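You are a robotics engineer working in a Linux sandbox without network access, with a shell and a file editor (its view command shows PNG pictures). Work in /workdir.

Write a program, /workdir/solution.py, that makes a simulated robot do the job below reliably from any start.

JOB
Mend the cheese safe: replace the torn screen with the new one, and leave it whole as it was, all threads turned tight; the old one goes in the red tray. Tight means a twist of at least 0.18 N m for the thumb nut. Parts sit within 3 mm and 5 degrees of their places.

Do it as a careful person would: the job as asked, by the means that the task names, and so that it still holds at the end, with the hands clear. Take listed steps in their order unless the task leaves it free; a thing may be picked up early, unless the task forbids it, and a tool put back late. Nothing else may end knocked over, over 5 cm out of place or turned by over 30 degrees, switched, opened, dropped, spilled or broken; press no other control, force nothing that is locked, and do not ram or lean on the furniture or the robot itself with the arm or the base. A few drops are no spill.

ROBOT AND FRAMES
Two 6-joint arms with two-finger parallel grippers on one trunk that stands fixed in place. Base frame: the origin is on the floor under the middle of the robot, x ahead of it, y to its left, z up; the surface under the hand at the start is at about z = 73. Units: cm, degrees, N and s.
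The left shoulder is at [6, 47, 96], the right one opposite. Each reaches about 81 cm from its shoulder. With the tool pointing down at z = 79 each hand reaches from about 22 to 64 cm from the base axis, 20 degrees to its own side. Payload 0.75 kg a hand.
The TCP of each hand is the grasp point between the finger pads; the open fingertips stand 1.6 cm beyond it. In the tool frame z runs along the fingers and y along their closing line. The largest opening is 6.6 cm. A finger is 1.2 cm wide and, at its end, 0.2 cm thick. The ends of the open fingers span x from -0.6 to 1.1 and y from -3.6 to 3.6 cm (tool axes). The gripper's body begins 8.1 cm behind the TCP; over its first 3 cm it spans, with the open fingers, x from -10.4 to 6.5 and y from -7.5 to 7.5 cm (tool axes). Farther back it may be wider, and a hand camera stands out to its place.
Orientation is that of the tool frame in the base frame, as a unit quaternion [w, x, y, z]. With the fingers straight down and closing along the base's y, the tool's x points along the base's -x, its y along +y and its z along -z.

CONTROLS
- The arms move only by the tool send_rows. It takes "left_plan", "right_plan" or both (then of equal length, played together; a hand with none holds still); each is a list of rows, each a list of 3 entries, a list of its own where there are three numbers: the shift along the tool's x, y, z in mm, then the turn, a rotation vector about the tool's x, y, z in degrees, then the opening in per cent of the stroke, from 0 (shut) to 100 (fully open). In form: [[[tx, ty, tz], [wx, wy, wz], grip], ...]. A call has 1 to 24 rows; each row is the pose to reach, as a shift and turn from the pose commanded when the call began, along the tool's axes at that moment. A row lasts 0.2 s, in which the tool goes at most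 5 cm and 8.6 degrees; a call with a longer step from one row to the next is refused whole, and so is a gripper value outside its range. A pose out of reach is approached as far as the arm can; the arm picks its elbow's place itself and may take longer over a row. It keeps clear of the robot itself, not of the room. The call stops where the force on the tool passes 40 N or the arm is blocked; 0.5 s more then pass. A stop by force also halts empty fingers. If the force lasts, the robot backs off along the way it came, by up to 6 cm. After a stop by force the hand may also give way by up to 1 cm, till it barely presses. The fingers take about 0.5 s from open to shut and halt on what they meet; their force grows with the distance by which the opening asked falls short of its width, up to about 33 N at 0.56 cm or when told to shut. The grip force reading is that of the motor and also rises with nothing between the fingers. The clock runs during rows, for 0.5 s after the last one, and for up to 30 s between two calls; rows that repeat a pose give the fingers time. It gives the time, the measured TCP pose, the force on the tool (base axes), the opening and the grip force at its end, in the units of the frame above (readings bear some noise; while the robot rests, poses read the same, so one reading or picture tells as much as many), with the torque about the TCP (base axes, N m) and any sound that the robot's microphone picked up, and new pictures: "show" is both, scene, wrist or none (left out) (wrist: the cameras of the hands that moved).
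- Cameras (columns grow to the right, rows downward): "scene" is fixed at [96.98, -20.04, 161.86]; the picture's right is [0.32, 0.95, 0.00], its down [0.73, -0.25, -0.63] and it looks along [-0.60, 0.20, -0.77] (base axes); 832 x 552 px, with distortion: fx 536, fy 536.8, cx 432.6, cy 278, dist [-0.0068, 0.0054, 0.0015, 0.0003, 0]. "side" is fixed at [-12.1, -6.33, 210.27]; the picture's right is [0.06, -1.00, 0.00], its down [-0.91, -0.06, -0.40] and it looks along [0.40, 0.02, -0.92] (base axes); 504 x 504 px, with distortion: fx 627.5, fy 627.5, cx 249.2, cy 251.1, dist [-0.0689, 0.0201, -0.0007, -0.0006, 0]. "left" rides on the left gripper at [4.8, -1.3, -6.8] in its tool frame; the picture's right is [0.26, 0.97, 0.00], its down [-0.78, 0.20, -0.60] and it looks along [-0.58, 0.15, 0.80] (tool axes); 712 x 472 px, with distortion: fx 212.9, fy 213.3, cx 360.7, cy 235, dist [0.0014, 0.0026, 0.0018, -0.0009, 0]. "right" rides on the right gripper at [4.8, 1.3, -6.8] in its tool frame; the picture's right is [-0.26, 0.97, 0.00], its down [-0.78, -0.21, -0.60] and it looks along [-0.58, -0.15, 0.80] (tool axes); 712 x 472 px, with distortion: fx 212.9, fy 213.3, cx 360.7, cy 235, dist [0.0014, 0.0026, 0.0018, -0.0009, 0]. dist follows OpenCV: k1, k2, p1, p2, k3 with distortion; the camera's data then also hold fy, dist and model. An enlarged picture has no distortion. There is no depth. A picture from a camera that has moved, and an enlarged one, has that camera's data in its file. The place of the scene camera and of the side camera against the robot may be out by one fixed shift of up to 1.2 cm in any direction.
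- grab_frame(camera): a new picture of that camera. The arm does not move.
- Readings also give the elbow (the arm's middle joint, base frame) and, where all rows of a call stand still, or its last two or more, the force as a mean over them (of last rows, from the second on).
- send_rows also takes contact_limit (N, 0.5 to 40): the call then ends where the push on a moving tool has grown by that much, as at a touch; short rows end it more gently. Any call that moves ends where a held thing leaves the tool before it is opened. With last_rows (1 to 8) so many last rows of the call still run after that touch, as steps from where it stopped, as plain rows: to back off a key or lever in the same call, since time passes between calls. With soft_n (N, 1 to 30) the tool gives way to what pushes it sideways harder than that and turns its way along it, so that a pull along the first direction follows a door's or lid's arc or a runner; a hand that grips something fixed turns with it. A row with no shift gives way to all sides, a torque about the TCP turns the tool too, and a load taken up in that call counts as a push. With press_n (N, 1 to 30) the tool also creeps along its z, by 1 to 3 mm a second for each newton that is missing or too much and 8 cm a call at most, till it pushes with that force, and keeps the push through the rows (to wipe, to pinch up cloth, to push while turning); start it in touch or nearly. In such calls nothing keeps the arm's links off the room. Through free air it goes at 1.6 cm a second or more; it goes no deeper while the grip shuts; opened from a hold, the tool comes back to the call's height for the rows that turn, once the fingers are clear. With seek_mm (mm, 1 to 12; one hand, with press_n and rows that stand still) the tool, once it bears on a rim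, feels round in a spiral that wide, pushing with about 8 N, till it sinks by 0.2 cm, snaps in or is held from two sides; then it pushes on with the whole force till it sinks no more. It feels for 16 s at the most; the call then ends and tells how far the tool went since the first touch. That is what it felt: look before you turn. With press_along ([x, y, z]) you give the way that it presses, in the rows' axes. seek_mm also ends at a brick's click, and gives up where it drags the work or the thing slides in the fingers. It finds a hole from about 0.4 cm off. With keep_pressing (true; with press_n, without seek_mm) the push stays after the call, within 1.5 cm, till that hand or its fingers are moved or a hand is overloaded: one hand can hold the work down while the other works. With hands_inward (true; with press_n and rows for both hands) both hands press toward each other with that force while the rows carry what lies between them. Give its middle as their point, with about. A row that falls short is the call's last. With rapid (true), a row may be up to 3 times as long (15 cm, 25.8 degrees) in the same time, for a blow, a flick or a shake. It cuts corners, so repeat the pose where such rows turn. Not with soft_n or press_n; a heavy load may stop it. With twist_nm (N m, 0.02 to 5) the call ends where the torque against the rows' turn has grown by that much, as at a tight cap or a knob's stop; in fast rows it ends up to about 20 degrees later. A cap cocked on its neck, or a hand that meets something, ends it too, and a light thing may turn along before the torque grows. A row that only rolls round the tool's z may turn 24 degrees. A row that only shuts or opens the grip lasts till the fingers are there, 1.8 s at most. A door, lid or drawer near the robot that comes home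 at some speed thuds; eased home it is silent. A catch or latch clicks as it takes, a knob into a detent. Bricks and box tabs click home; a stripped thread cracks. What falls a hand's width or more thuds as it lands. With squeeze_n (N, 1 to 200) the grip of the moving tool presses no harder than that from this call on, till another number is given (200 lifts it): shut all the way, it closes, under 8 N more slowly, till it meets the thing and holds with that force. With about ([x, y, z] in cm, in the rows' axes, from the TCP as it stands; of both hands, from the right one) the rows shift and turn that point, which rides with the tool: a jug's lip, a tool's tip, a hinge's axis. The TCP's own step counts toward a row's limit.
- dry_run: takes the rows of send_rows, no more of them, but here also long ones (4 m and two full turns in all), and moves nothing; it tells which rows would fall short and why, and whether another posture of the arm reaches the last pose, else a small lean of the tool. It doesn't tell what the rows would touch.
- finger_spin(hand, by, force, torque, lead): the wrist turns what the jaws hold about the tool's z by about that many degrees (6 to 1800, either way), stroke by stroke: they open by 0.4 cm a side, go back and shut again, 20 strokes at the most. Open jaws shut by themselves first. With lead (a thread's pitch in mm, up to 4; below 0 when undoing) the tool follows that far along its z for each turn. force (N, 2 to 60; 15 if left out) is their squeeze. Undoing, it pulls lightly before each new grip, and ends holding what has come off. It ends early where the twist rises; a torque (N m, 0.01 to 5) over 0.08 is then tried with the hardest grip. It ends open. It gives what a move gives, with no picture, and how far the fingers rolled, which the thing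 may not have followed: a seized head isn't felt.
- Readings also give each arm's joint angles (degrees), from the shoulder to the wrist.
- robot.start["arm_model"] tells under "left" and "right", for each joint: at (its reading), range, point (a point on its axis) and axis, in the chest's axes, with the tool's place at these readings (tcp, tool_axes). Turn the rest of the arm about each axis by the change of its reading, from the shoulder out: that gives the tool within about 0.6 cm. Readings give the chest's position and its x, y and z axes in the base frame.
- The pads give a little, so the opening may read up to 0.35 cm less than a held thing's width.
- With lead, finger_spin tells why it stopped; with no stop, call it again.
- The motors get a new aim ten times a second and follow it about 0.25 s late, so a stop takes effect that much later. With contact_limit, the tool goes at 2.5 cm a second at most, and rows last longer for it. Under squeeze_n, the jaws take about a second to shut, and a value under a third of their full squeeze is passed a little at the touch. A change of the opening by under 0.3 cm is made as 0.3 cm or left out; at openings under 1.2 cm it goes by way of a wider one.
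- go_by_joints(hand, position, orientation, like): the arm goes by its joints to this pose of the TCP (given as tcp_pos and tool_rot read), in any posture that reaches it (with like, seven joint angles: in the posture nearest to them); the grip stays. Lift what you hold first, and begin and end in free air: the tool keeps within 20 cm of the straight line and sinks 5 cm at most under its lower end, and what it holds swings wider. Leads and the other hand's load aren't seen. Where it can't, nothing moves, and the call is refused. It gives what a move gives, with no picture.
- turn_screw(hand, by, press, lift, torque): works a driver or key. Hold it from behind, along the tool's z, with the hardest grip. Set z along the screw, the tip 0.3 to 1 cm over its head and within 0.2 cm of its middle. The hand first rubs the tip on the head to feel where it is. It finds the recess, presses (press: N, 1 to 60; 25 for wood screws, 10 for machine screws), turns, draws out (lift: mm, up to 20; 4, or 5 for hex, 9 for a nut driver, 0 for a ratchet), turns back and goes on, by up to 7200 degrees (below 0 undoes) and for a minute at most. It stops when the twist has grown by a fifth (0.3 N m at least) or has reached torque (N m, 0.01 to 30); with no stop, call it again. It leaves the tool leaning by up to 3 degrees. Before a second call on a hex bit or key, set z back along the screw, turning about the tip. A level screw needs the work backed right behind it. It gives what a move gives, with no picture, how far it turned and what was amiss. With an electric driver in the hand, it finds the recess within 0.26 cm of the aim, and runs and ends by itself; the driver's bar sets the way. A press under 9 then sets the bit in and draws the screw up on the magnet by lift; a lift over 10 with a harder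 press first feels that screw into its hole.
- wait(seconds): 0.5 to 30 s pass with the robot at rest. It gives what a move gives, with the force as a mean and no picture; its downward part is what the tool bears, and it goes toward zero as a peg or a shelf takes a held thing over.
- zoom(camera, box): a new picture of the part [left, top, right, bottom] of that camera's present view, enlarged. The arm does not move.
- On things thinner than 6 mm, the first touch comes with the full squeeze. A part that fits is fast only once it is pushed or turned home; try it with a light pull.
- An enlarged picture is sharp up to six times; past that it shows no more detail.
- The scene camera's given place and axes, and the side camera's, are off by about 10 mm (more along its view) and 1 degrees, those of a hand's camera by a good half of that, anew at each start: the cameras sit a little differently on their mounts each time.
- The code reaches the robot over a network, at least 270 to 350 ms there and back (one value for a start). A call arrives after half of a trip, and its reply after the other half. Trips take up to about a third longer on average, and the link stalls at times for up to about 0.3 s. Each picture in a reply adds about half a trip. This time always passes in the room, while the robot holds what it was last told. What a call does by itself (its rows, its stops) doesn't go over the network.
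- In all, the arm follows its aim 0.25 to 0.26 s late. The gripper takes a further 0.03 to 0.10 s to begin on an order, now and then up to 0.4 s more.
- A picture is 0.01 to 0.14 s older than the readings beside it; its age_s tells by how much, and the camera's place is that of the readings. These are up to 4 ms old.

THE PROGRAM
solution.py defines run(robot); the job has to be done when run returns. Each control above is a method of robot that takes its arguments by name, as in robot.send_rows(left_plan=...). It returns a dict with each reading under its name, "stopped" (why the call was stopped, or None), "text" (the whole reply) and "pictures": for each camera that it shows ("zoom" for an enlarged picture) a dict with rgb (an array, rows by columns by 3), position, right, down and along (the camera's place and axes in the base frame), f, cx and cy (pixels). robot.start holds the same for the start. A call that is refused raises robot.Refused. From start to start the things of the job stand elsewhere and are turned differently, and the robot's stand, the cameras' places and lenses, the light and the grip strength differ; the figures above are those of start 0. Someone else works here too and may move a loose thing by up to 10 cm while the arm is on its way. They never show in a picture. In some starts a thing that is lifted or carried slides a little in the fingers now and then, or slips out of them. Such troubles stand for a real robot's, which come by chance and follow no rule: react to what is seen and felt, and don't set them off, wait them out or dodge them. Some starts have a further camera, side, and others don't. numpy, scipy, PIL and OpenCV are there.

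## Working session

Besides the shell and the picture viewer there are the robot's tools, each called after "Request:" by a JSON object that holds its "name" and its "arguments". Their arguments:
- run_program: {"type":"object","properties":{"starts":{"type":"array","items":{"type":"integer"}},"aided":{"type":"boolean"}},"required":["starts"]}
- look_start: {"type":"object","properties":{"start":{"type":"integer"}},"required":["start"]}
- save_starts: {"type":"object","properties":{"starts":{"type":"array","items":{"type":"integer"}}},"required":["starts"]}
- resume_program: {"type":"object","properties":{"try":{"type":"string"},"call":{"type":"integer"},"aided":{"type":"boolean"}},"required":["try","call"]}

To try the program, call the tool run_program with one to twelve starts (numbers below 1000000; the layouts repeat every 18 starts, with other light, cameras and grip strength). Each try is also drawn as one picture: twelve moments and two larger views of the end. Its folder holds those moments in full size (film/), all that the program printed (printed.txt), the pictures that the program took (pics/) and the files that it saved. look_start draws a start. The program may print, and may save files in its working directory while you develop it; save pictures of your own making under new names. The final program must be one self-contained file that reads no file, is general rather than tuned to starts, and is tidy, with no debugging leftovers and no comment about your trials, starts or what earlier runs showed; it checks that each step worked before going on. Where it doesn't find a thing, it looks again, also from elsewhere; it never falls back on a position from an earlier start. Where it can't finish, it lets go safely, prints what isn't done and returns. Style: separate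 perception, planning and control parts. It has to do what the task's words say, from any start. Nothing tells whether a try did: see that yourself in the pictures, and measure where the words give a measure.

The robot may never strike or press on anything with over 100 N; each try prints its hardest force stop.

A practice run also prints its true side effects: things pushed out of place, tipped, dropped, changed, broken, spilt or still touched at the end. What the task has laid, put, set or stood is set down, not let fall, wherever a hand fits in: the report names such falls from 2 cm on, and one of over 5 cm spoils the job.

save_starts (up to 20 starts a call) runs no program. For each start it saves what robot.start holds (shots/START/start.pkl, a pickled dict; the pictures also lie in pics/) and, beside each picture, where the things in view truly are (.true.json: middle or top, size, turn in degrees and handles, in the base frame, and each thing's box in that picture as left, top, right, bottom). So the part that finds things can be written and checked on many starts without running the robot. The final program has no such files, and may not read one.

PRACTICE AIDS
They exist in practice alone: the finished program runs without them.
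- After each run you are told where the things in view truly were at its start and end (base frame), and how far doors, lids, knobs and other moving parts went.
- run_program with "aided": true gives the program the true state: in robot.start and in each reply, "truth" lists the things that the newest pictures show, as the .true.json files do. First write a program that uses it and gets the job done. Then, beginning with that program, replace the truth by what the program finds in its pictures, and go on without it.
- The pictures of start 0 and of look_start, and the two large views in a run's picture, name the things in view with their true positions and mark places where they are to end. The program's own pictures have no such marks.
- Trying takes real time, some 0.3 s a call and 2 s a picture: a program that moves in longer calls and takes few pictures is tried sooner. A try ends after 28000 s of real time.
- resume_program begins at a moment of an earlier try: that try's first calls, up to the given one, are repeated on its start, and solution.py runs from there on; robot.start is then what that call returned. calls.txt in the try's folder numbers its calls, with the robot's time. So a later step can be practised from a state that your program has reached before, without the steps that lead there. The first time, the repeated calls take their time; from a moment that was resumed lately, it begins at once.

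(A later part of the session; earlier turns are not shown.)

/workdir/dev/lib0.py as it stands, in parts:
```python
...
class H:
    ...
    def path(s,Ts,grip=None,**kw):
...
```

```bash
cd /workdir; cat src/i_job.py
```

```text
# ======================================================================== the job

class Job(Crew):
    """The steps of the mending, in their order. Each can be taken up again from wherever it was broken off."""
    TOUR = [(0, 20, 0, 16), (35, 25, 60, 14), (0, 10, 130, 13), (-35, 25, 0, 14), (0, 15, -70, 13),
            (0, 15, -130, 13), (0, 35, 0, 15)]
    NUTS = ("first nut", "second nut")
    TIGHT, FIRM = 0.18, 0.28

    def __init__(self, robot):
        super().__init__(robot)
        self.slot, self.studs, self.lost = None, {}, {}
        self.undone = dict.fromkeys(self.NUTS, 0.0)

    def steps(self):
        first, second = self.NUTS
        return [("find the safe", self.find_safe), ("find the new screen and the tray", self.find_rest),
                ("take off the first nut", self.take_off, first), ("take off the second nut", self.take_off, second),
                ("take off the roof", self.take_off_roof), ("pull out the torn screen", self.pull_screen),
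                ("lay the torn screen in the tray", self.lay_screen), ("put in the new screen", self.put_in_screen),
                ("put the roof back", self.put_on_roof),
                ("put the second nut back", self.put_on, second), ("tighten the second nut", self.tighten, second),
                ("put the first nut back", self.put_on, first), ("tighten the first nut", self.tighten, first),
                ("draw the hands clear", self.retire)]

    def parent(self, name):
        return self.world.things[name].parent

    # -------------------------------------------------------------------- setbacks

    def attempt(self, step, *args):
        """Do a step; after a setback, get clear, find what has gone astray and do it again."""
        for tries_left in range(4, -1, -1):
            try:
                for name in list(self.lost):
                    self.find_again(name)
                return step(*args)
            except Trouble as trouble:
                NOTE("SETBACK", repr(trouble))
                self.take_stock(trouble)
                if not tries_left:
                    raise

    def take_stock(self, trouble):
        world = self.world
        self.plan.setbacks += 1
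        for side, arm in self.arms.items():
            arm.take_in(self.robot.wait(seconds=0.5))
            if arm.empty or not arm.loaded:
                arm.loaded = False
                for name in world.held(side):
                    self.lost[name] = world.pose(name)
                    world.put(name, "table", self.AWAY, np.zeros(6))
        if isinstance(trouble, Moved) and self.parent(trouble.name) == "table":
            self.lost[trouble.name] = world.pose(trouble.name)
        for side in OTHER:
            try:
                self.withdraw(side)
            except Stopped:
                continue

    def seats(self, name):
        """The places in other things where a part may sit."""
        if name in self.studs:
            return [("safe", self.studs[name] @ shift(z=THREAD))]
        if name == "roof":
            return [("safe", ROOF_SEAT @ frame(rot_z(turn))) for turn in (0, 180)]
        if name in ("torn screen", "new screen"):
            return [("safe", SLOTS[self.slot]), ("holder", HOLDER_SLOT)]
        return []

    def find_again(self, name):
        """Find a thing that has been moved or has slipped from a hand."""
        world, last, shape = self.world, self.lost[name], self.world.shape(name)
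        for parent, seat in self.seats(name):
            if norm((world.pose(parent) @ seat - last)[:2, 3]) < 1.5:
                world.put(name, parent, seat, (0.1, 0.1, 0.3, 1, 1, 0.3), shape)
                if all(picture and world.observe(picture, name, search=True) for picture in self.views(name)):
                    del self.lost[name]
                    return
        area = near(last[:3, 3], 30)
        if name == "holder":
            world.forget("new screen")
            self.find_holder(area)
        elif name in ("safe", "tray"):
            self.find(name, shape, area=area)
            turn = 90 * round((heading(last[:3, 0]) - heading(world.pose(name)[:3, 0])) / 90)
            world.put(name, "table", world.within("table", name) @ frame(rot_z(turn)), on_table(0.15, 0.6))
        else:
            self.find(name, shape, (2, 2, 0.6, 6, 6, 5 * (shape is not NUT)), area)
        NOTE("found", name, step_of(world.pose(name)))
        del self.lost[name]

    # -------------------------------------------------------------------- looking round

    def find_safe(self):
        """Find the safe, and learn the arms' and cameras' errors by looking at it from many sides."""
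        world = self.world
        self.find("safe", SHUT_SAFE)
        for side in self.plan.by_distance(world.pose("safe")[:3, 3]):
            self.retire(OTHER[side])
            for index, (swing, lean, roll, distance) in enumerate(self.TOUR):
                middle = apply(world.pose("safe"), (0, 0, ROOF_TOP))
                picture = self.regard(side, middle, distance, bearings=[self.plan.bearing(side, middle) + swing],
                                      leans=range(lean, 58, 3), rolls=[roll])
                if picture:
                    if index == 0:
                        world.balance(picture)
                    if index in (0, 3):
                        world.observe(picture, side)
                    if not world.observe(picture, "safe", search=index < 3):
                        self.confirm(picture, "safe")
        self.retire()
        for camera in set(world.cameras) - set(OTHER):
            picture = self.look(camera)
            world.observe(picture, "safe", search=True)
            world.balance(picture)
        world.reshape("safe", ROOFED_SAFE)
        self.studs = dict(zip(self.NUTS, sorted(STUDS, key=lambda stud: -min(
            norm((world.pose("safe") @ stud)[:3, 3] - arm.shoulder) for arm in world.arms.values()))))
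        for nut, stud in self.studs.items():
            world.put(nut, "safe", stud, (0.08, 0.08, 0.02, 0, 0, 0), NUT)

    def find_holder(self, area):
        self.find("holder", FULL_HOLDER, area=area)
        self.world.reshape("holder", HOLDER)
        self.world.put("new screen", "holder", HOLDER_SLOT, (0.1, 0.1, 0.05, 0, 1.5, 0.3), SCREEN)

    def find_rest(self):
        world = self.world
        area = (GRID[..., 0] > 18) & ~near(world.pose("safe")[:3, 3], 11)
        self.find_holder(area)
        self.find("tray", TRAY, area=area)
        self.retire()
        for camera in set(world.cameras) - set(OTHER):
            picture = self.look(camera)
            for name in ("tray", "holder", "new screen"):
                world.observe(picture, name, search=name != "new screen")
        self.plan.bare = bare_table(self.survey())
        world.put("roof", "safe", ROOF_SEAT, np.zeros(6), ROOF)
        place = self.plan.upright_hold(knob_grip, "roof", 3.6, self.roof_parking, self.NUTS)[-1]
        world.forget("roof")
        world.put("room for the roof", "table", inv(world.pose("table")) @ place, np.zeros(6), Shape([], ROOF.bulk, []))

    def take(self, name, grip, goal, width):
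        """Have a round part in a hand that can bring it to a goal. Returns that hand and the goal's place."""
        world, side = self.world, self.parent(name)
        if side in OTHER:
            self.feel(side, name)
            place = goal(side, world.within(name, side))
            if place is not None:
                return side, place
            self.park(side, name)
        side, yaw, lean, place = self.plan.upright_hold(grip, name, 3.6, goal)
        NOTE("take", name, side, yaw, lean)
        self.retire(OTHER[side])
        self.approach(side, name, lambda pose: unturned(pose) @ grip(yaw, lean), width + 2)
        self.grasp(side, name, width)
        arm = self.arms[side]
        arm.draw_up(3.6, 0.4)
        self.feel(side, name)
        arm.go(self.plan.overhead(side, arm.pose, arm.pose[2, 3] + 2), 1.0)
        return side, place

    def park(self, side, name):
        place = self.plan.parking(side, name, self.world.within(name, side))
        if place is None:
            raise Trouble(f"there is no room on the table for the {name}")
        self.set_down(side, name, place, 4.6)

    # -------------------------------------------------------------------- nuts

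    def height(self, nut):
        """How far a nut stands over the roof."""
        return self.world.within("safe", nut)[2, 3] - ROOF_TOP

    def begin_strokes(self, nut):
        """Bring one hand round a nut, with the other bearing on the roof so that the safe stays put."""
        world, plan = self.world, self.plan.strokes(nut)
        NOTE("plan", plan.side, plan.lean, plan.yaws[0], plan.yaws[-1])
        helper, touch = self.arms[OTHER[plan.side]], inv(world.pose("safe")) @ plan.helper
        self.retire(plan.side)
        helper.open_to(0)
        self.travel(helper.side, shift(z=4) @ plan.helper)
        self.confirm(self.look(helper.side), "safe")
        helper.go(shift(z=0.8) @ world.pose("safe") @ touch, 1.0)
        helper.go(shift(z=-1.0) @ world.pose("safe") @ touch, 0.3, free=False)
        self.approach(plan.side, nut, lambda _: self.on_nut(nut, plan, np.median(plan.yaws)), 4.0)
        return plan

    def end_strokes(self, plan):
        self.arms[OTHER[plan.side]].rise(3, 0.8, free=False)
        self.retire(OTHER[plan.side])

    def on_nut(self, nut, plan, yaw):
        return shift(*self.world.pose(nut)[:3, 3]) @ nut_grip(yaw, plan.lean, self.height(nut))

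    def swing(self, nut, plan, last):
        """Let go of a nut and go round it with open fingers, then see where it stands."""
        arm, pace, middle = self.arms[plan.side], 8 if plan.lean else 20, np.median(plan.yaws)
        first = middle + wrap(heading(arm.pose[:3, 1]) - 90 - middle)
        arm.open_to(4.0)
        yaws = np.linspace(first, last, int(abs(last - first) / pace) + 2)[1:]
        arm.send(arm.commands_for([self.on_nut(nut, plan, yaw) for yaw in yaws], 1.2 * pace), rapid=True, show="wrist")
        self.world.belief.loosen(nut, (0.01, 0.01, 0.1, 0, 0, 0))
        self.confirm(self.world.picture(plan.side, arm.reply["pictures"][plan.side]), nut)
        arm.settle(self.on_nut(nut, plan, last), 0.25, 0.25, 3)

    def stroke(self, nut, plan, first, last, home, **guard):
        """Take hold of a nut and turn it along its thread, steering it towards the place where it belongs."""
        arm, pace = self.arms[plan.side], 8 if plan.lean else 20
        self.swing(nut, plan, first)
        stray = (home - self.world.pose(nut)[:3, 3]) * (1, 1, 0)
        stray *= 0.45 / max(norm(stray), 0.45)
        climb = np.array([0, 0, PITCH * (last - first) / 360])
        poses = [shift(*climb * share + stray * min(1, 3 * share)) @ self.on_nut(nut, plan, first + share * (last - first))
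                 for share in np.linspace(0, 1, int(abs(last - first) / pace) + 2)[1:]]
        commands = [arm.command] + arm.commands_for(poses, 1.2 * pace)
        arm.send(commands + commands[-1:], [0.0] * (len(commands) + 1), False, rapid=True, **guard)
        NOTE("stroke", nut, round(self.height(nut), 2), stray, arm.twist, arm.reading("force"), arm.opening)

    def take_off(self, nut):
        world = self.world
        if self.parent(nut) == "safe":
            plan = self.begin_strokes(nut)
            arm, home = self.arms[plan.side], world.pose(nut)[:3, 3]
            while self.undone[nut] < THREAD + 0.3 * PITCH or self.height(nut) < THREAD / 2:
                if self.undone[nut] > 3 * THREAD:
                    raise Trouble(f"the {nut} does not come loose")
                self.stroke(nut, plan, plan.yaws[0], plan.yaws[-1], home)
                self.undone[nut] += PITCH * np.ptp(plan.yaws) / 360
            self.undone[nut] = THREAD - PITCH
            self.swing(nut, plan, np.median(plan.yaws))
            self.grasp(plan.side, nut, NUT_WIDTH)
            arm.draw_up(1.8, 0.3)
            arm.go(self.plan.overhead(plan.side, arm.pose, arm.pose[2, 3] + 3), 1.0)
            self.end_strokes(plan)
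        if self.parent(nut) in OTHER:
            self.park(self.parent(nut), nut)
        world.put(nut + " stud", "safe", self.studs[nut], (0.1, 0.1, 0, 0, 0, 0), STUD)

    def put_on(self, nut):
        world, stud = self.world, nut + " stud"

        def goal(side, grip):
            top = world.pose(stud)[:3, 3] + (0, 0, THREAD)
            yaws = self.plan.bearing(side, top) - heading(-grip[:3, 0]) + np.array([0, -20, 20, -40, 40])
            return self.plan.setting(side, grip, [frame(rot_z(yaw), top) for yaw in yaws], 2.5, [nut, stud])

        if self.parent(nut) != "safe":
            side, place = self.take(nut, nut_grip, goal, NUT_WIDTH)
            seat = frame((inv(world.pose("safe")) @ place)[:3, :3], self.studs[nut][:3, 3] + (0, 0, THREAD))
            self.fit_nut(side, nut, shift(z=STUD_TOP - ROOF_TOP - THREAD) @ seat)
            self.arms[side].open_to(4.2)
            world.put(nut, "safe", shift(*seat[:3, 3]), (0.08, 0.08, 0.1, 0, 0, 0))
            self.confirm(self.look(side), nut)
            self.arms[side].rise(4, 1.0)
        world.forget(stud)

    def nip(self, nut, plan, friction):
        """Turn a seated nut on in small steps with the hardest grip. Returns the highest twist that it took."""
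        arm, first, twists = self.arms[plan.side], plan.yaws[-1], []
        self.swing(nut, plan, first)
        arm.shut()
        for yaw in first - np.arange(5, min(np.ptp(plan.yaws), 46), 5):
            arm.send(arm.commands_for([self.on_nut(nut, plan, yaw)]) * 2, free=False)
            twists.append((arm.twist - friction) / np.cos(np.radians(plan.lean)))
            if sum(twist > self.FIRM for twist in twists) == 2 or twists[-1] < max(twists) - 0.1 > 0.1:
                break
        NOTE("nip", nut, self.height(nut), friction, np.array(twists))
        return max(twists)

    def tighten(self, nut):
        plan, world = self.begin_strokes(nut), self.world
        arm, home = self.arms[plan.side], world.pose(nut)[:3, 3]
        frictions, twists = [0.17], []
        while sum(twist > self.TIGHT + 0.03 for twist in twists) < 2:
            if len(frictions) * np.ptp(plan.yaws) > 720 * THREAD / PITCH or len(twists) > 15:
                raise Trouble(f"the {nut} does not get tight")
            try:
                if not twists or twists[-1] < self.TIGHT / 2:
                    self.stroke(nut, plan, plan.yaws[-1], plan.yaws[0], home, twist_nm=0.12)
                    if arm.twist < np.median(frictions) + 0.1 or self.height(nut) > 0.2:
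                        frictions.append(arm.twist)
                        continue
            except Stopped:
                if "torque" not in arm.reply["stopped"]:
                    raise
            twists.append(self.nip(nut, plan, np.median(frictions)))
        self.swing(nut, plan, np.median(plan.yaws))
        arm.rise(4, 1.0)
        self.end_strokes(plan)

    # -------------------------------------------------------------------- roof

    def roof_parking(self, side, grip):
        return self.plan.parking(side, "roof", grip)

    def take_off_roof(self):
        world = self.world
        if "roof" not in world.things:
            world.forget("room for the roof")
            world.put("roof", "safe", ROOF_SEAT, (0.05, 0.05, 0.01, 0, 0, 0.3), ROOF)
            world.reshape("safe", open_safe())
        side, place = self.take("roof", knob_grip, self.roof_parking, KNOB_WIDTH)
        world.belief.loosen("safe", on_table(0.2, 1))
        self.set_down(side, "roof", place, 4.6)

    def put_on_roof(self):
        world = self.world

        def goal(side, grip):
            places = [world.pose("safe") @ ROOF_SEAT @ frame(rot_z(turn)) for turn in (0, 180)]
            places.sort(key=lambda place: abs(wrap(heading(-(place @ grip)[:3, 0]) - self.plan.bearing(side, place[:3, 3]))))
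            return self.plan.setting(side, grip, places, 3.5, ["roof"], spare=1.5)

        if self.parent("roof") != "safe":
            side, place = self.take("roof", knob_grip, goal, KNOB_WIDTH)
            seat = ROOF_SEAT @ frame(rot_z(180 * round(heading((inv(world.pose("safe")) @ place)[:3, 0]) / 180)))
            self.fit_in(side, "roof", shift(z=STUD_TOP - POST_TOP) @ seat, ROOF_FITTING)
            self.push_home(side, "roof", seat)
            self.arms[side].open_to(4.6)
            world.put("roof", "safe", seat, (0.1, 0.1, 0.1, 0.5, 0.5, 0.5))
            self.arms[side].rise(3, 1.0)
            self.confirm(self.look(side), "roof")
            NOTE("seated", step_of(inv(seat) @ world.within("safe", "roof")))
        world.forget("roof")
        world.reshape("safe", ROOFED_SAFE)
        world.belief.loosen("safe", on_table(0.15, 0.6))

    # -------------------------------------------------------------------- screens

    def find_tear(self):
        """Look at the screens, the nearest first, till one shows a tear from two sides."""
        world = self.world
        for slot in sorted(range(4), key=lambda slot: (world.pose("safe") @ SLOTS[slot])[0, 3]):
            areas = []
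            for swing in (-25, 25):
                mesh = world.pose("safe") @ SLOTS[slot] @ shift(z=8)
                facing = heading(mesh[:3, 0] * np.sign(mesh[0, 0] + 1e-6))
                for side in self.plan.by_distance(mesh[:3, 3]):
                    self.retire(OTHER[side])
                    picture = self.regard(side, mesh[:3, 3], 15, bearings=[facing + swing, facing + 180 + swing],
                                          leans=(25, 15, 35, 45))
                    if picture:
                        self.confirm(picture, "safe")
                        areas.append(tear_area(world, picture, slot))
                        break
            NOTE("tear", slot, np.array(areas))
            if areas and min(areas) > 0.8:
                return slot
        raise Trouble("no screen shows a tear")

    def pull_screen(self):
        world, name = self.world, "torn screen"
        if self.slot is None:
            self.slot = self.find_tear()
            world.reshape("safe", open_safe(self.slot))
            world.put(name, "safe", SLOTS[self.slot], (0.04, 0.04, 0.03, 0, 0, 0), SCREEN)
        if self.parent(name) != "safe":
            return
        for side in self.plan.by_distance(world.pose("tray")[:3, 3])[::-1]:
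            hold = self.plan.screen_hold(side, [self.plan.slot_stand(self.slot)])
            if hold:
                break
        else:
            raise Trouble("neither hand can pull the torn screen out")
        self.retire(OTHER[side])
        self.approach(side, name, lambda place: place @ hold[0], 3.0)
        self.grasp(side, name, SCREEN_THICK)
        self.arms[side].draw_up(SCREEN_LIFT, 0.7)
        self.feel(side, name)

    def pass_over(self, name):
        """Pass a screen from the hand that holds it to the other, which takes it by a side bar."""
        world, giver = self.world, self.arms[self.parent(name)]
        taker = self.arms[OTHER[giver.side]]
        place, grip = self.plan.handover(giver.side, world.within(name, giver.side))
        self.retire(taker.side)
        self.travel(giver.side, self.holding(giver.side, name, place))
        self.feel(giver.side, name)
        taker.open_to(4.0)
        self.travel(taker.side, world.pose(name) @ grip @ shift(z=-7))
        for depth in (3, 0):
            world.belief.loosen(name, world.IN_HAND)
            world.observe(self.look(taker.side), name, search=depth > 0)
            taker.go(world.pose(name) @ grip @ shift(z=-depth), 1.0)
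        world.observe(self.look(taker.side), name)
        taker.settle(world.pose(name) @ grip, 0.15, 0.15, 3)
        self.grasp(taker.side, name, SCREEN_THICK)
        giver.open_to(4.0)
        giver.go(giver.pose @ shift(z=-5), 1.0)
        self.retire(giver.side)

    def lay_screen(self):
        world, name = self.world, "torn screen"
        self.pull_screen()
        if self.parent(name) not in OTHER:
            raise Trouble("the torn screen lies on the table")
        if abs(world.within(name, self.parent(name))[2, 3] - SCREEN_TALL / 2) > 3:
            self.pass_over(name)
        side = self.parent(name)
        arm = self.arms[side]
        self.feel(side, name)
        self.travel(side, shift(z=5) @ self.plan.laying(side, 4.0)[0])
        self.confirm(self.look(side), "tray")
        standing, path = self.plan.laying(side, 4.0)
        arm.go(shift(z=1) @ standing, 1.0)
        arm.go(shift(z=-0.1) @ standing, 0.3, free=False)
        arm.open_to(4.0)
        world.put(name, "tray", self.AWAY, np.zeros(6))
        arm.follow(path, free=False)
        self.look(side)
        self.retire(side)

    def put_in_screen(self):
        world, name = self.world, "new screen"
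        if self.parent(name) == "holder":
            for slot, side in product(self.plan.entry_stands(self.slot), self.plan.by_distance(world.pose(name)[:3, 3])):
                holder = Stand([world.pose(name)], 3, self.plan.room(side, (name, OTHER[side])), 0)
                hold = self.plan.screen_hold(side, [holder, slot])
                if hold:
                    break
            else:
                raise Trouble("neither hand can bring the new screen to the safe")
            self.end = inv(world.pose("safe")) @ hold[1][1]
            NOTE("hold", side, slot.lift, slot.spare, step_of(hold[0]))
            self.retire(OTHER[side])
            self.approach(side, name, lambda place: place @ hold[0], 3.0)
            self.grasp(side, name, SCREEN_THICK)
            self.arms[side].draw_up(3, 0.5)
            self.withdraw(side)
        if self.parent(name) in OTHER:
            side, end = self.parent(name), self.end
            self.fit_in(side, name, shift(z=POST_TOP - end[2, 3]) @ end, SCREEN_FITTING)
            self.push_home(side, name, end)
            self.arms[side].open_to(2.5)
            seat = shift(z=SLOTS[self.slot][2, 3] - end[2, 3]) @ end
            world.put(name, "safe", seat, (0.05, 0.05, 0.4, 0, 0, 0))
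            self.arms[side].rise(5, 1.0)
            self.confirm(self.look(side), name)
            NOTE("seated", step_of(inv(seat) @ world.within("safe", name)))
        if self.parent(name) != "safe":
            raise Trouble("the new screen lies on the table")
        world.forget(name)
        world.reshape("safe", open_safe())
```

```bash
cd /workdir; cat dev/core.py dev/harness.py dev/ed.py dev/v.py; cat solution.py
```

```text
import glob,pickle,json,sys,os
TRACE=lambda *a:None
SEEN=lambda *a:None
NOTE=lambda *a:None
for _f in sorted(glob.glob('/workdir/src/[a-z]_*.py')): exec(compile(open(_f).read(),_f,'exec'),globals())
np.set_printoptions(precision=2,suppress=True,linewidth=200)
def get(th,n): return [t for t in th if t['name']==n]
def truth(s):
    th={}
    for f in glob.glob(f'/workdir/shots/{s}/pics/*.true.json'):
        for t in json.load(open(f))['things']:
            th[(t['name'],tuple(t.get('centre',t.get('top'))))]=t
    return list(th.values())
def safe_frame(t): return frame(rot_z(t['yaw']+90),[t['centre'][0],t['centre'][1],73])
def rpose(r,h):
    q=r[h+'_tool_rot']; return frame(Rotation.from_quat([q[1],q[2],q[3],q[0]]).as_matrix(),r[h+'_tcp_pos'])
def draw(pic,pts,good=None,k=1,im=None):
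    if im is None: im=cv2.resize(pic.rgb,None,fx=k,fy=k,interpolation=cv2.INTER_CUBIC)
    for j,p in enumerate(pic.project(pts)):
        if abs(p).max()<5000: cv2.circle(im,tuple(int(round(v*16)) for v in (p+.5)*k-.5),13,(0,255,0) if good is None or good[j] else (255,0,255),-1,cv2.LINE_AA,4)
    return im
def sheet(ims,cols,out='/tmp/m.png'):
    h=max(i.shape[0] for i in ims); w=max(i.shape[1] for i in ims); W=np.zeros((h*((len(ims)+cols-1)//cols),w*cols,3),np.uint8)
    for i,im in enumerate(ims): W[(i//cols)*h:(i//cols)*h+im.shape[0],(i%cols)*w:(i%cols)*w+im.shape[1]]=im
    cv2.imwrite(out,W[...,::-1])

def loadpic(run,n,cam):
    d=json.load(open(f'/workdir/runs/{run}/pics/{n:03d}_{cam}.json')); d['rgb']=cv2.imread(f'/workdir/runs/{run}/pics/{n:03d}_{cam}.png')[...,::-1].copy(); return d
"development only: logging, checkpoints, truth"
import core,time,os,pickle,copy,sys,traceback,re
from core import *
LOG=open('log.txt','a',buffering=1)
def log(*a): print(*a,file=LOG)
CUR={}
class Tap:
    "counts calls and keeps the newest truth"
    def __init__(s,robot):
        s._r=robot; s.start=robot.start; s.Refused=robot.Refused; s.n=0; s.truth=robot.start.get('truth'); s.t=robot.start.get('time_s',0); s.t0=time.time(); CUR['robot']=s
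    def __getattr__(s,name):
        if name.startswith('_'): raise AttributeError(name)
        f=getattr(s._r,name)
        def call(**kw):
            s.n+=1; r=f(**kw)
            if r.get('truth'): s.truth=r['truth']
            s.t=r.get('time_s',s.t)
            for c in r.get('pictures') or {}: open('picidx.txt','a').write(f'{s.n} {c}\n')
            extra={k:v for k,v in r.items() if not k.startswith(('left','right','chest','stopped in')) and k not in('stops so far','text','truth','pictures','time_s','arm_model','taken') and v and name!='zoom'}
            if extra: log(f'  !! call {s.n} {name}',extra)
            return r
        return call
    def __reduce__(s): return (type(None),())
    def tr(s,*names): return ' '.join(f"[{t['name']} {t.get('centre')} {t.get('yaw')} {t.get('tilt')}]" for t in s.truth or [] if t['name'] in names)
last=[None]; SAVE=[True]
def _trace(*a): last[0]=a
def _seen(p,n,f,st,su):
    k=getattr(p,'k',None) or CUR['robot'].n; p.k=k
    log(f'     see {k} {p.camera} {n} {f.share:.2f} {f.count} {st} chi {su:.1f}')
    if SAVE[0]:
        a=last[0]; pts=a[2].points
        p.dbg=draw(p,apply(f.pose,pts),a[3],im=getattr(p,'dbg',None))
        cv2.imwrite(f'dbg_{k:04d}_{p.camera}.jpg',p.dbg[...,::-1])
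def _note(*a):
    r=CUR['robot']
    if a[0] in('hover','ends') and r.truth and 'world' in CUR:
        W=CUR['world']; h=[n for sd in OTHER for n in W.held(sd)][0]; tn={'roof':'safe roof','new screen':'new screen'}.get(h,'thumb nut'); mid={'roof':2,'new screen':6.45}.get(h,.8)
        sf=get(r.truth,'cheese safe'); bel=apply(W.pose(h),(0,0,mid))-apply(W.pose('safe'),(0,0,8.8))
        if sf and get(r.truth,tn): a+=('visionerr',min((bel-(np.array(t['centre'])-sf[0]['centre']) for t in get(r.truth,tn)),key=norm))
    log(f'n{r.n} t{r.t}',*[round(float(x),2) if isinstance(x,float) else x for x in a])
core.TRACE=_trace; core.SEEN=_seen; core.NOTE=NOTE=_note
def rep(A,tag=''):
    log(f"{tag} n{A.robot.n} t{A.robot.t} P{A.pose[:3,3]} F{A.reading('force')} Tq{A.reading('wrist_torque')} o{A.opening} g{A.reading('grip_force')} q{A.joints}")
OPS=[None]; DEPTH=[0]
def _rec(cls,name):
    f=getattr(cls,name)
    def g(s,*a,**k):
        top=DEPTH[0]==0 and OPS[0] is not None and s in (CUR.get('world'),getattr(CUR.get('world'),'belief',None))
        DEPTH[0]+=1
        try: r=f(s,*a,**k)
        finally: DEPTH[0]-=1
        if top:
            R=CUR['robot']; b=a
            if name=='picture': r.k=R.n; b=(a[0],R.n)
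            elif a and isinstance(a[0],Picture): b=(a[0].k,)+a[1:]
            P_(OPS[0]).dump((name,b,k,dict(CUR['world'].openings),R.n,R.truth if name=='picture' else None)); OPS[0].flush()
        return r
    setattr(cls,name,g)
for _n in 'put hold reshape forget moved_to picture balance observe track_held'.split(): _rec(World,_n)
_rec(Belief,'loosen')
def record(job):
    CUR['world']=job.world; OPS[0]=open('ops.pkl','wb'); P_(OPS[0]).dump(job.world)
def replay(run,hook=None,last=1e9):
    f=open(f'/workdir/runs/{run}/ops.pkl','rb'); W=U_(f).load(); P=pics(run); got={}
    class R: n=0; t=0; truth=None
    CUR['robot']=R
    while True:
        try: name,a,k,W.openings,R.n,th=U_(f).load()
        except EOFError: return W
        if R.n>last: return W
        if name=='picture': R.truth=th; got={a[1]:W.picture(a[0],P[a[1]][1]()),**dict(list(got.items())[:5])}; got[a[1]].k=a[1]; r=got[a[1]]
        elif name in('balance','observe','track_held'): r=getattr(W,name)(got[a[0]],*a[1:],**k)
        else: r=getattr(W.belief if name=='loosen' else W,name)(*a,**k)
        if hook: hook(W,R,name,a,r)
class P_(pickle.Pickler):
    def persistent_id(s,o):
        if isinstance(o,Shape):
            for k,v in vars(core).items():
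                if v is o: return k
            for e in (None,0,1,2,3):
                if o.marks and (o is open_safe(e) or o is open_safe()): return f'open_safe({e})' if o is open_safe(e) else 'open_safe()'
class OldThing(tuple):
    def __new__(c,*a): return Thing(a[0],a[1],np.eye(4),a[2]) if len(a)==3 else Thing(*a)
class U_(pickle.Unpickler):
    def find_class(s,m,n): return OldThing if n=='Thing' else super().find_class(m,n)
    def persistent_load(s,k): return eval(k,vars(core))
def ck(name,job):
    with open(f'ck_{name}.pkl','wb') as f: P_(f).dump((job.robot.n,job))
    log('ck',name,job.robot.n)
def load(path):
    n,job=U_(open('/workdir/runs/'+path+'.pkl','rb')).load(); vars(job.plan).setdefault('setbacks',0); return n,job
def unck(robot,path):
    robot.n,job=load(path); job.robot=robot
    for a in job.arms.values(): a.robot=robot
    record(job)
    return job
def state(job):
    W=job.world
    return ' '.join(f"[{n} {W.pose(n)[:3,3]} {heading(W.pose(n)[:3,0]):.0f}]" for n in W.things if W.shape(n).solids and 'stud' not in n)
def play(job,first=0,last=99):
    r=job.robot
    for k,(title,step,*args) in enumerate(job.steps()):
        if not first<=k<=last: continue
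        log(f'== {k} {title} n{r.n} t{r.t} real {time.time()-r.t0:.0f}'); ck(str(k),job)
        try: job.attempt(step,*args) if hasattr(job,'attempt') else step(*args)
        except Exception as e:
            log(traceback.format_exc()); print('FAILED',k,title,repr(e)); return False
        log('   believe',state(job))
        if r.truth: log('   truth',' '.join(f"[{t['name']} {t.get('centre')} {t.get('yaw')} {t.get('tilt')}]" for t in r.truth if t['name'] not in('fly screen','scrap tray')))
    log(f'== end n{r.n} t{r.t} real {time.time()-r.t0:.0f}'); ck('end',job); return True

def pics(run):
    "call number -> (camera, loader)"
    idx=[l.split() for l in open(f'/workdir/runs/{run}/picidx.txt')]; fs=sorted(glob.glob(f'/workdir/runs/{run}/pics/*.png'),key=lambda f:int(os.path.basename(f).split('_')[0]))[-len(idx):]
    return {int(n):(c,lambda f=f,c=c:loadpic(run,int(os.path.basename(f).split('_')[0]),c)) for (n,c),f in zip(idx,fs)}
def auto(robot,last=99):
    "a fresh try, or the checkpoint that matches a resumed one"
    r=Tap(robot); t=robot.start['time_s']
    if not t:
        job=Job(r); record(job); return play(job,0,last)
    best=None
    for f in sorted(glob.glob('/workdir/runs/*/log.txt')):
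        for l in open(f):
            m=re.match(r'== (\w+) .*n(\d+) t([\d.]+) real',l)
            if m and abs(float(m[3])-t)<1.5:
                path=f.split('/')[-2]+'/ck_'+m[1]
                try: j=load(path)[1]
                except Exception as e: log(path,repr(e)); continue
                d=max(norm(j.arms[s].reading('tcp_pos')-robot.start[s+'_tcp_pos']) for s in OTHER); log(path,d)
                if d<1.2 and (not best or d<best[2]+.02): best=path,m[1],d
    log('resume',best); job=unck(r,best[0]); return play(job,int(best[1]),last)
"tiny editing helpers"
import re
def sub(f,a,b,n=1):
    p='/workdir/src/'+f; s=open(p).read(); assert s.count(a)>=1,(f,a); assert n==0 or s.count(a)==n,(f,a,s.count(a)); open(p,'w').write(s.replace(a,b))
def span_of(s,name):
    m=re.search(r'^( *)(def|class) '+name+r'\b',s,re.M); assert m,name
    ind=len(m[1]); e=re.search(r'\n+(?= {0,%d}[^\s)])'%ind,s[m.end():])
    return m.start(),(m.end()+e.start() if e else len(s.rstrip('\n')))
def fn(f,name,new):
    "replace a def (empty text removes it)"
    p='/workdir/src/'+f; s=open(p).read(); a,b=span_of(s,name)
    s=s[:a]+new.strip('\n')+s[b:] if new else s[:a]+s[b:].lstrip('\n')
    open(p,'w').write(s)
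def after(f,name,new):
    p='/workdir/src/'+f; s=open(p).read(); a,b=span_of(s,name); gap='\n\n' if new.lstrip('\n').startswith(' ') else '\n\n\n'
    open(p,'w').write(s[:b]+gap+new.strip('\n')+s[b:])
"compact log: v.py RUN [from_step] [to_step] [-s]"
import sys,re,glob
a=[x for x in sys.argv[1:] if x[0]!='-']; lo=int(a[1]) if len(a)>1 else 0; hi=int(a[2]) if len(a)>2 else 99; k=lo
for f in sorted(glob.glob(f'/workdir/runs/{a[0]}/log.txt')):
    print('#####',f.split('/')[-2]); ns=0
    for l in open(f):
        if l.startswith('== ') and l.split()[1]!='end': k=int(l.split()[1]); ns=0
        if not lo<=k<=hi or l.startswith('ck'): continue
        if l.startswith('     see') and '-s' not in sys.argv:
            m=re.search(r' (\d\.\d\d) (\d+) \[.*chi (\S+)',l)
            if float(m[1])>=.55 and float(m[3])<30 or '-q' in sys.argv: continue
        if l.startswith(('   believe','   truth')) and '-t' not in sys.argv: continue
        if ' stroke ' in l and '-k' not in sys.argv:
            ns+=1
            if ns>1: continue
        if 'stops so far' in l and 'stopped' not in l: continue
        if l.startswith(('    ^','    ~')): continue
        l=re.sub(r'\s+',' ',l.rstrip()).replace('[ ','[').replace('/workdir/','')
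        print(l[:400 if "-t" in sys.argv else 190])
import sys; sys.path.insert(0,'/workdir/dev')
from harness import *
def run(robot):
    auto(robot)
```

```bash
cd /workdir; cp -r src bak/src_04; python -c "
import sys; sys.path.insert(0,'dev')
import core; print('ok')"
```

```text
ok
```

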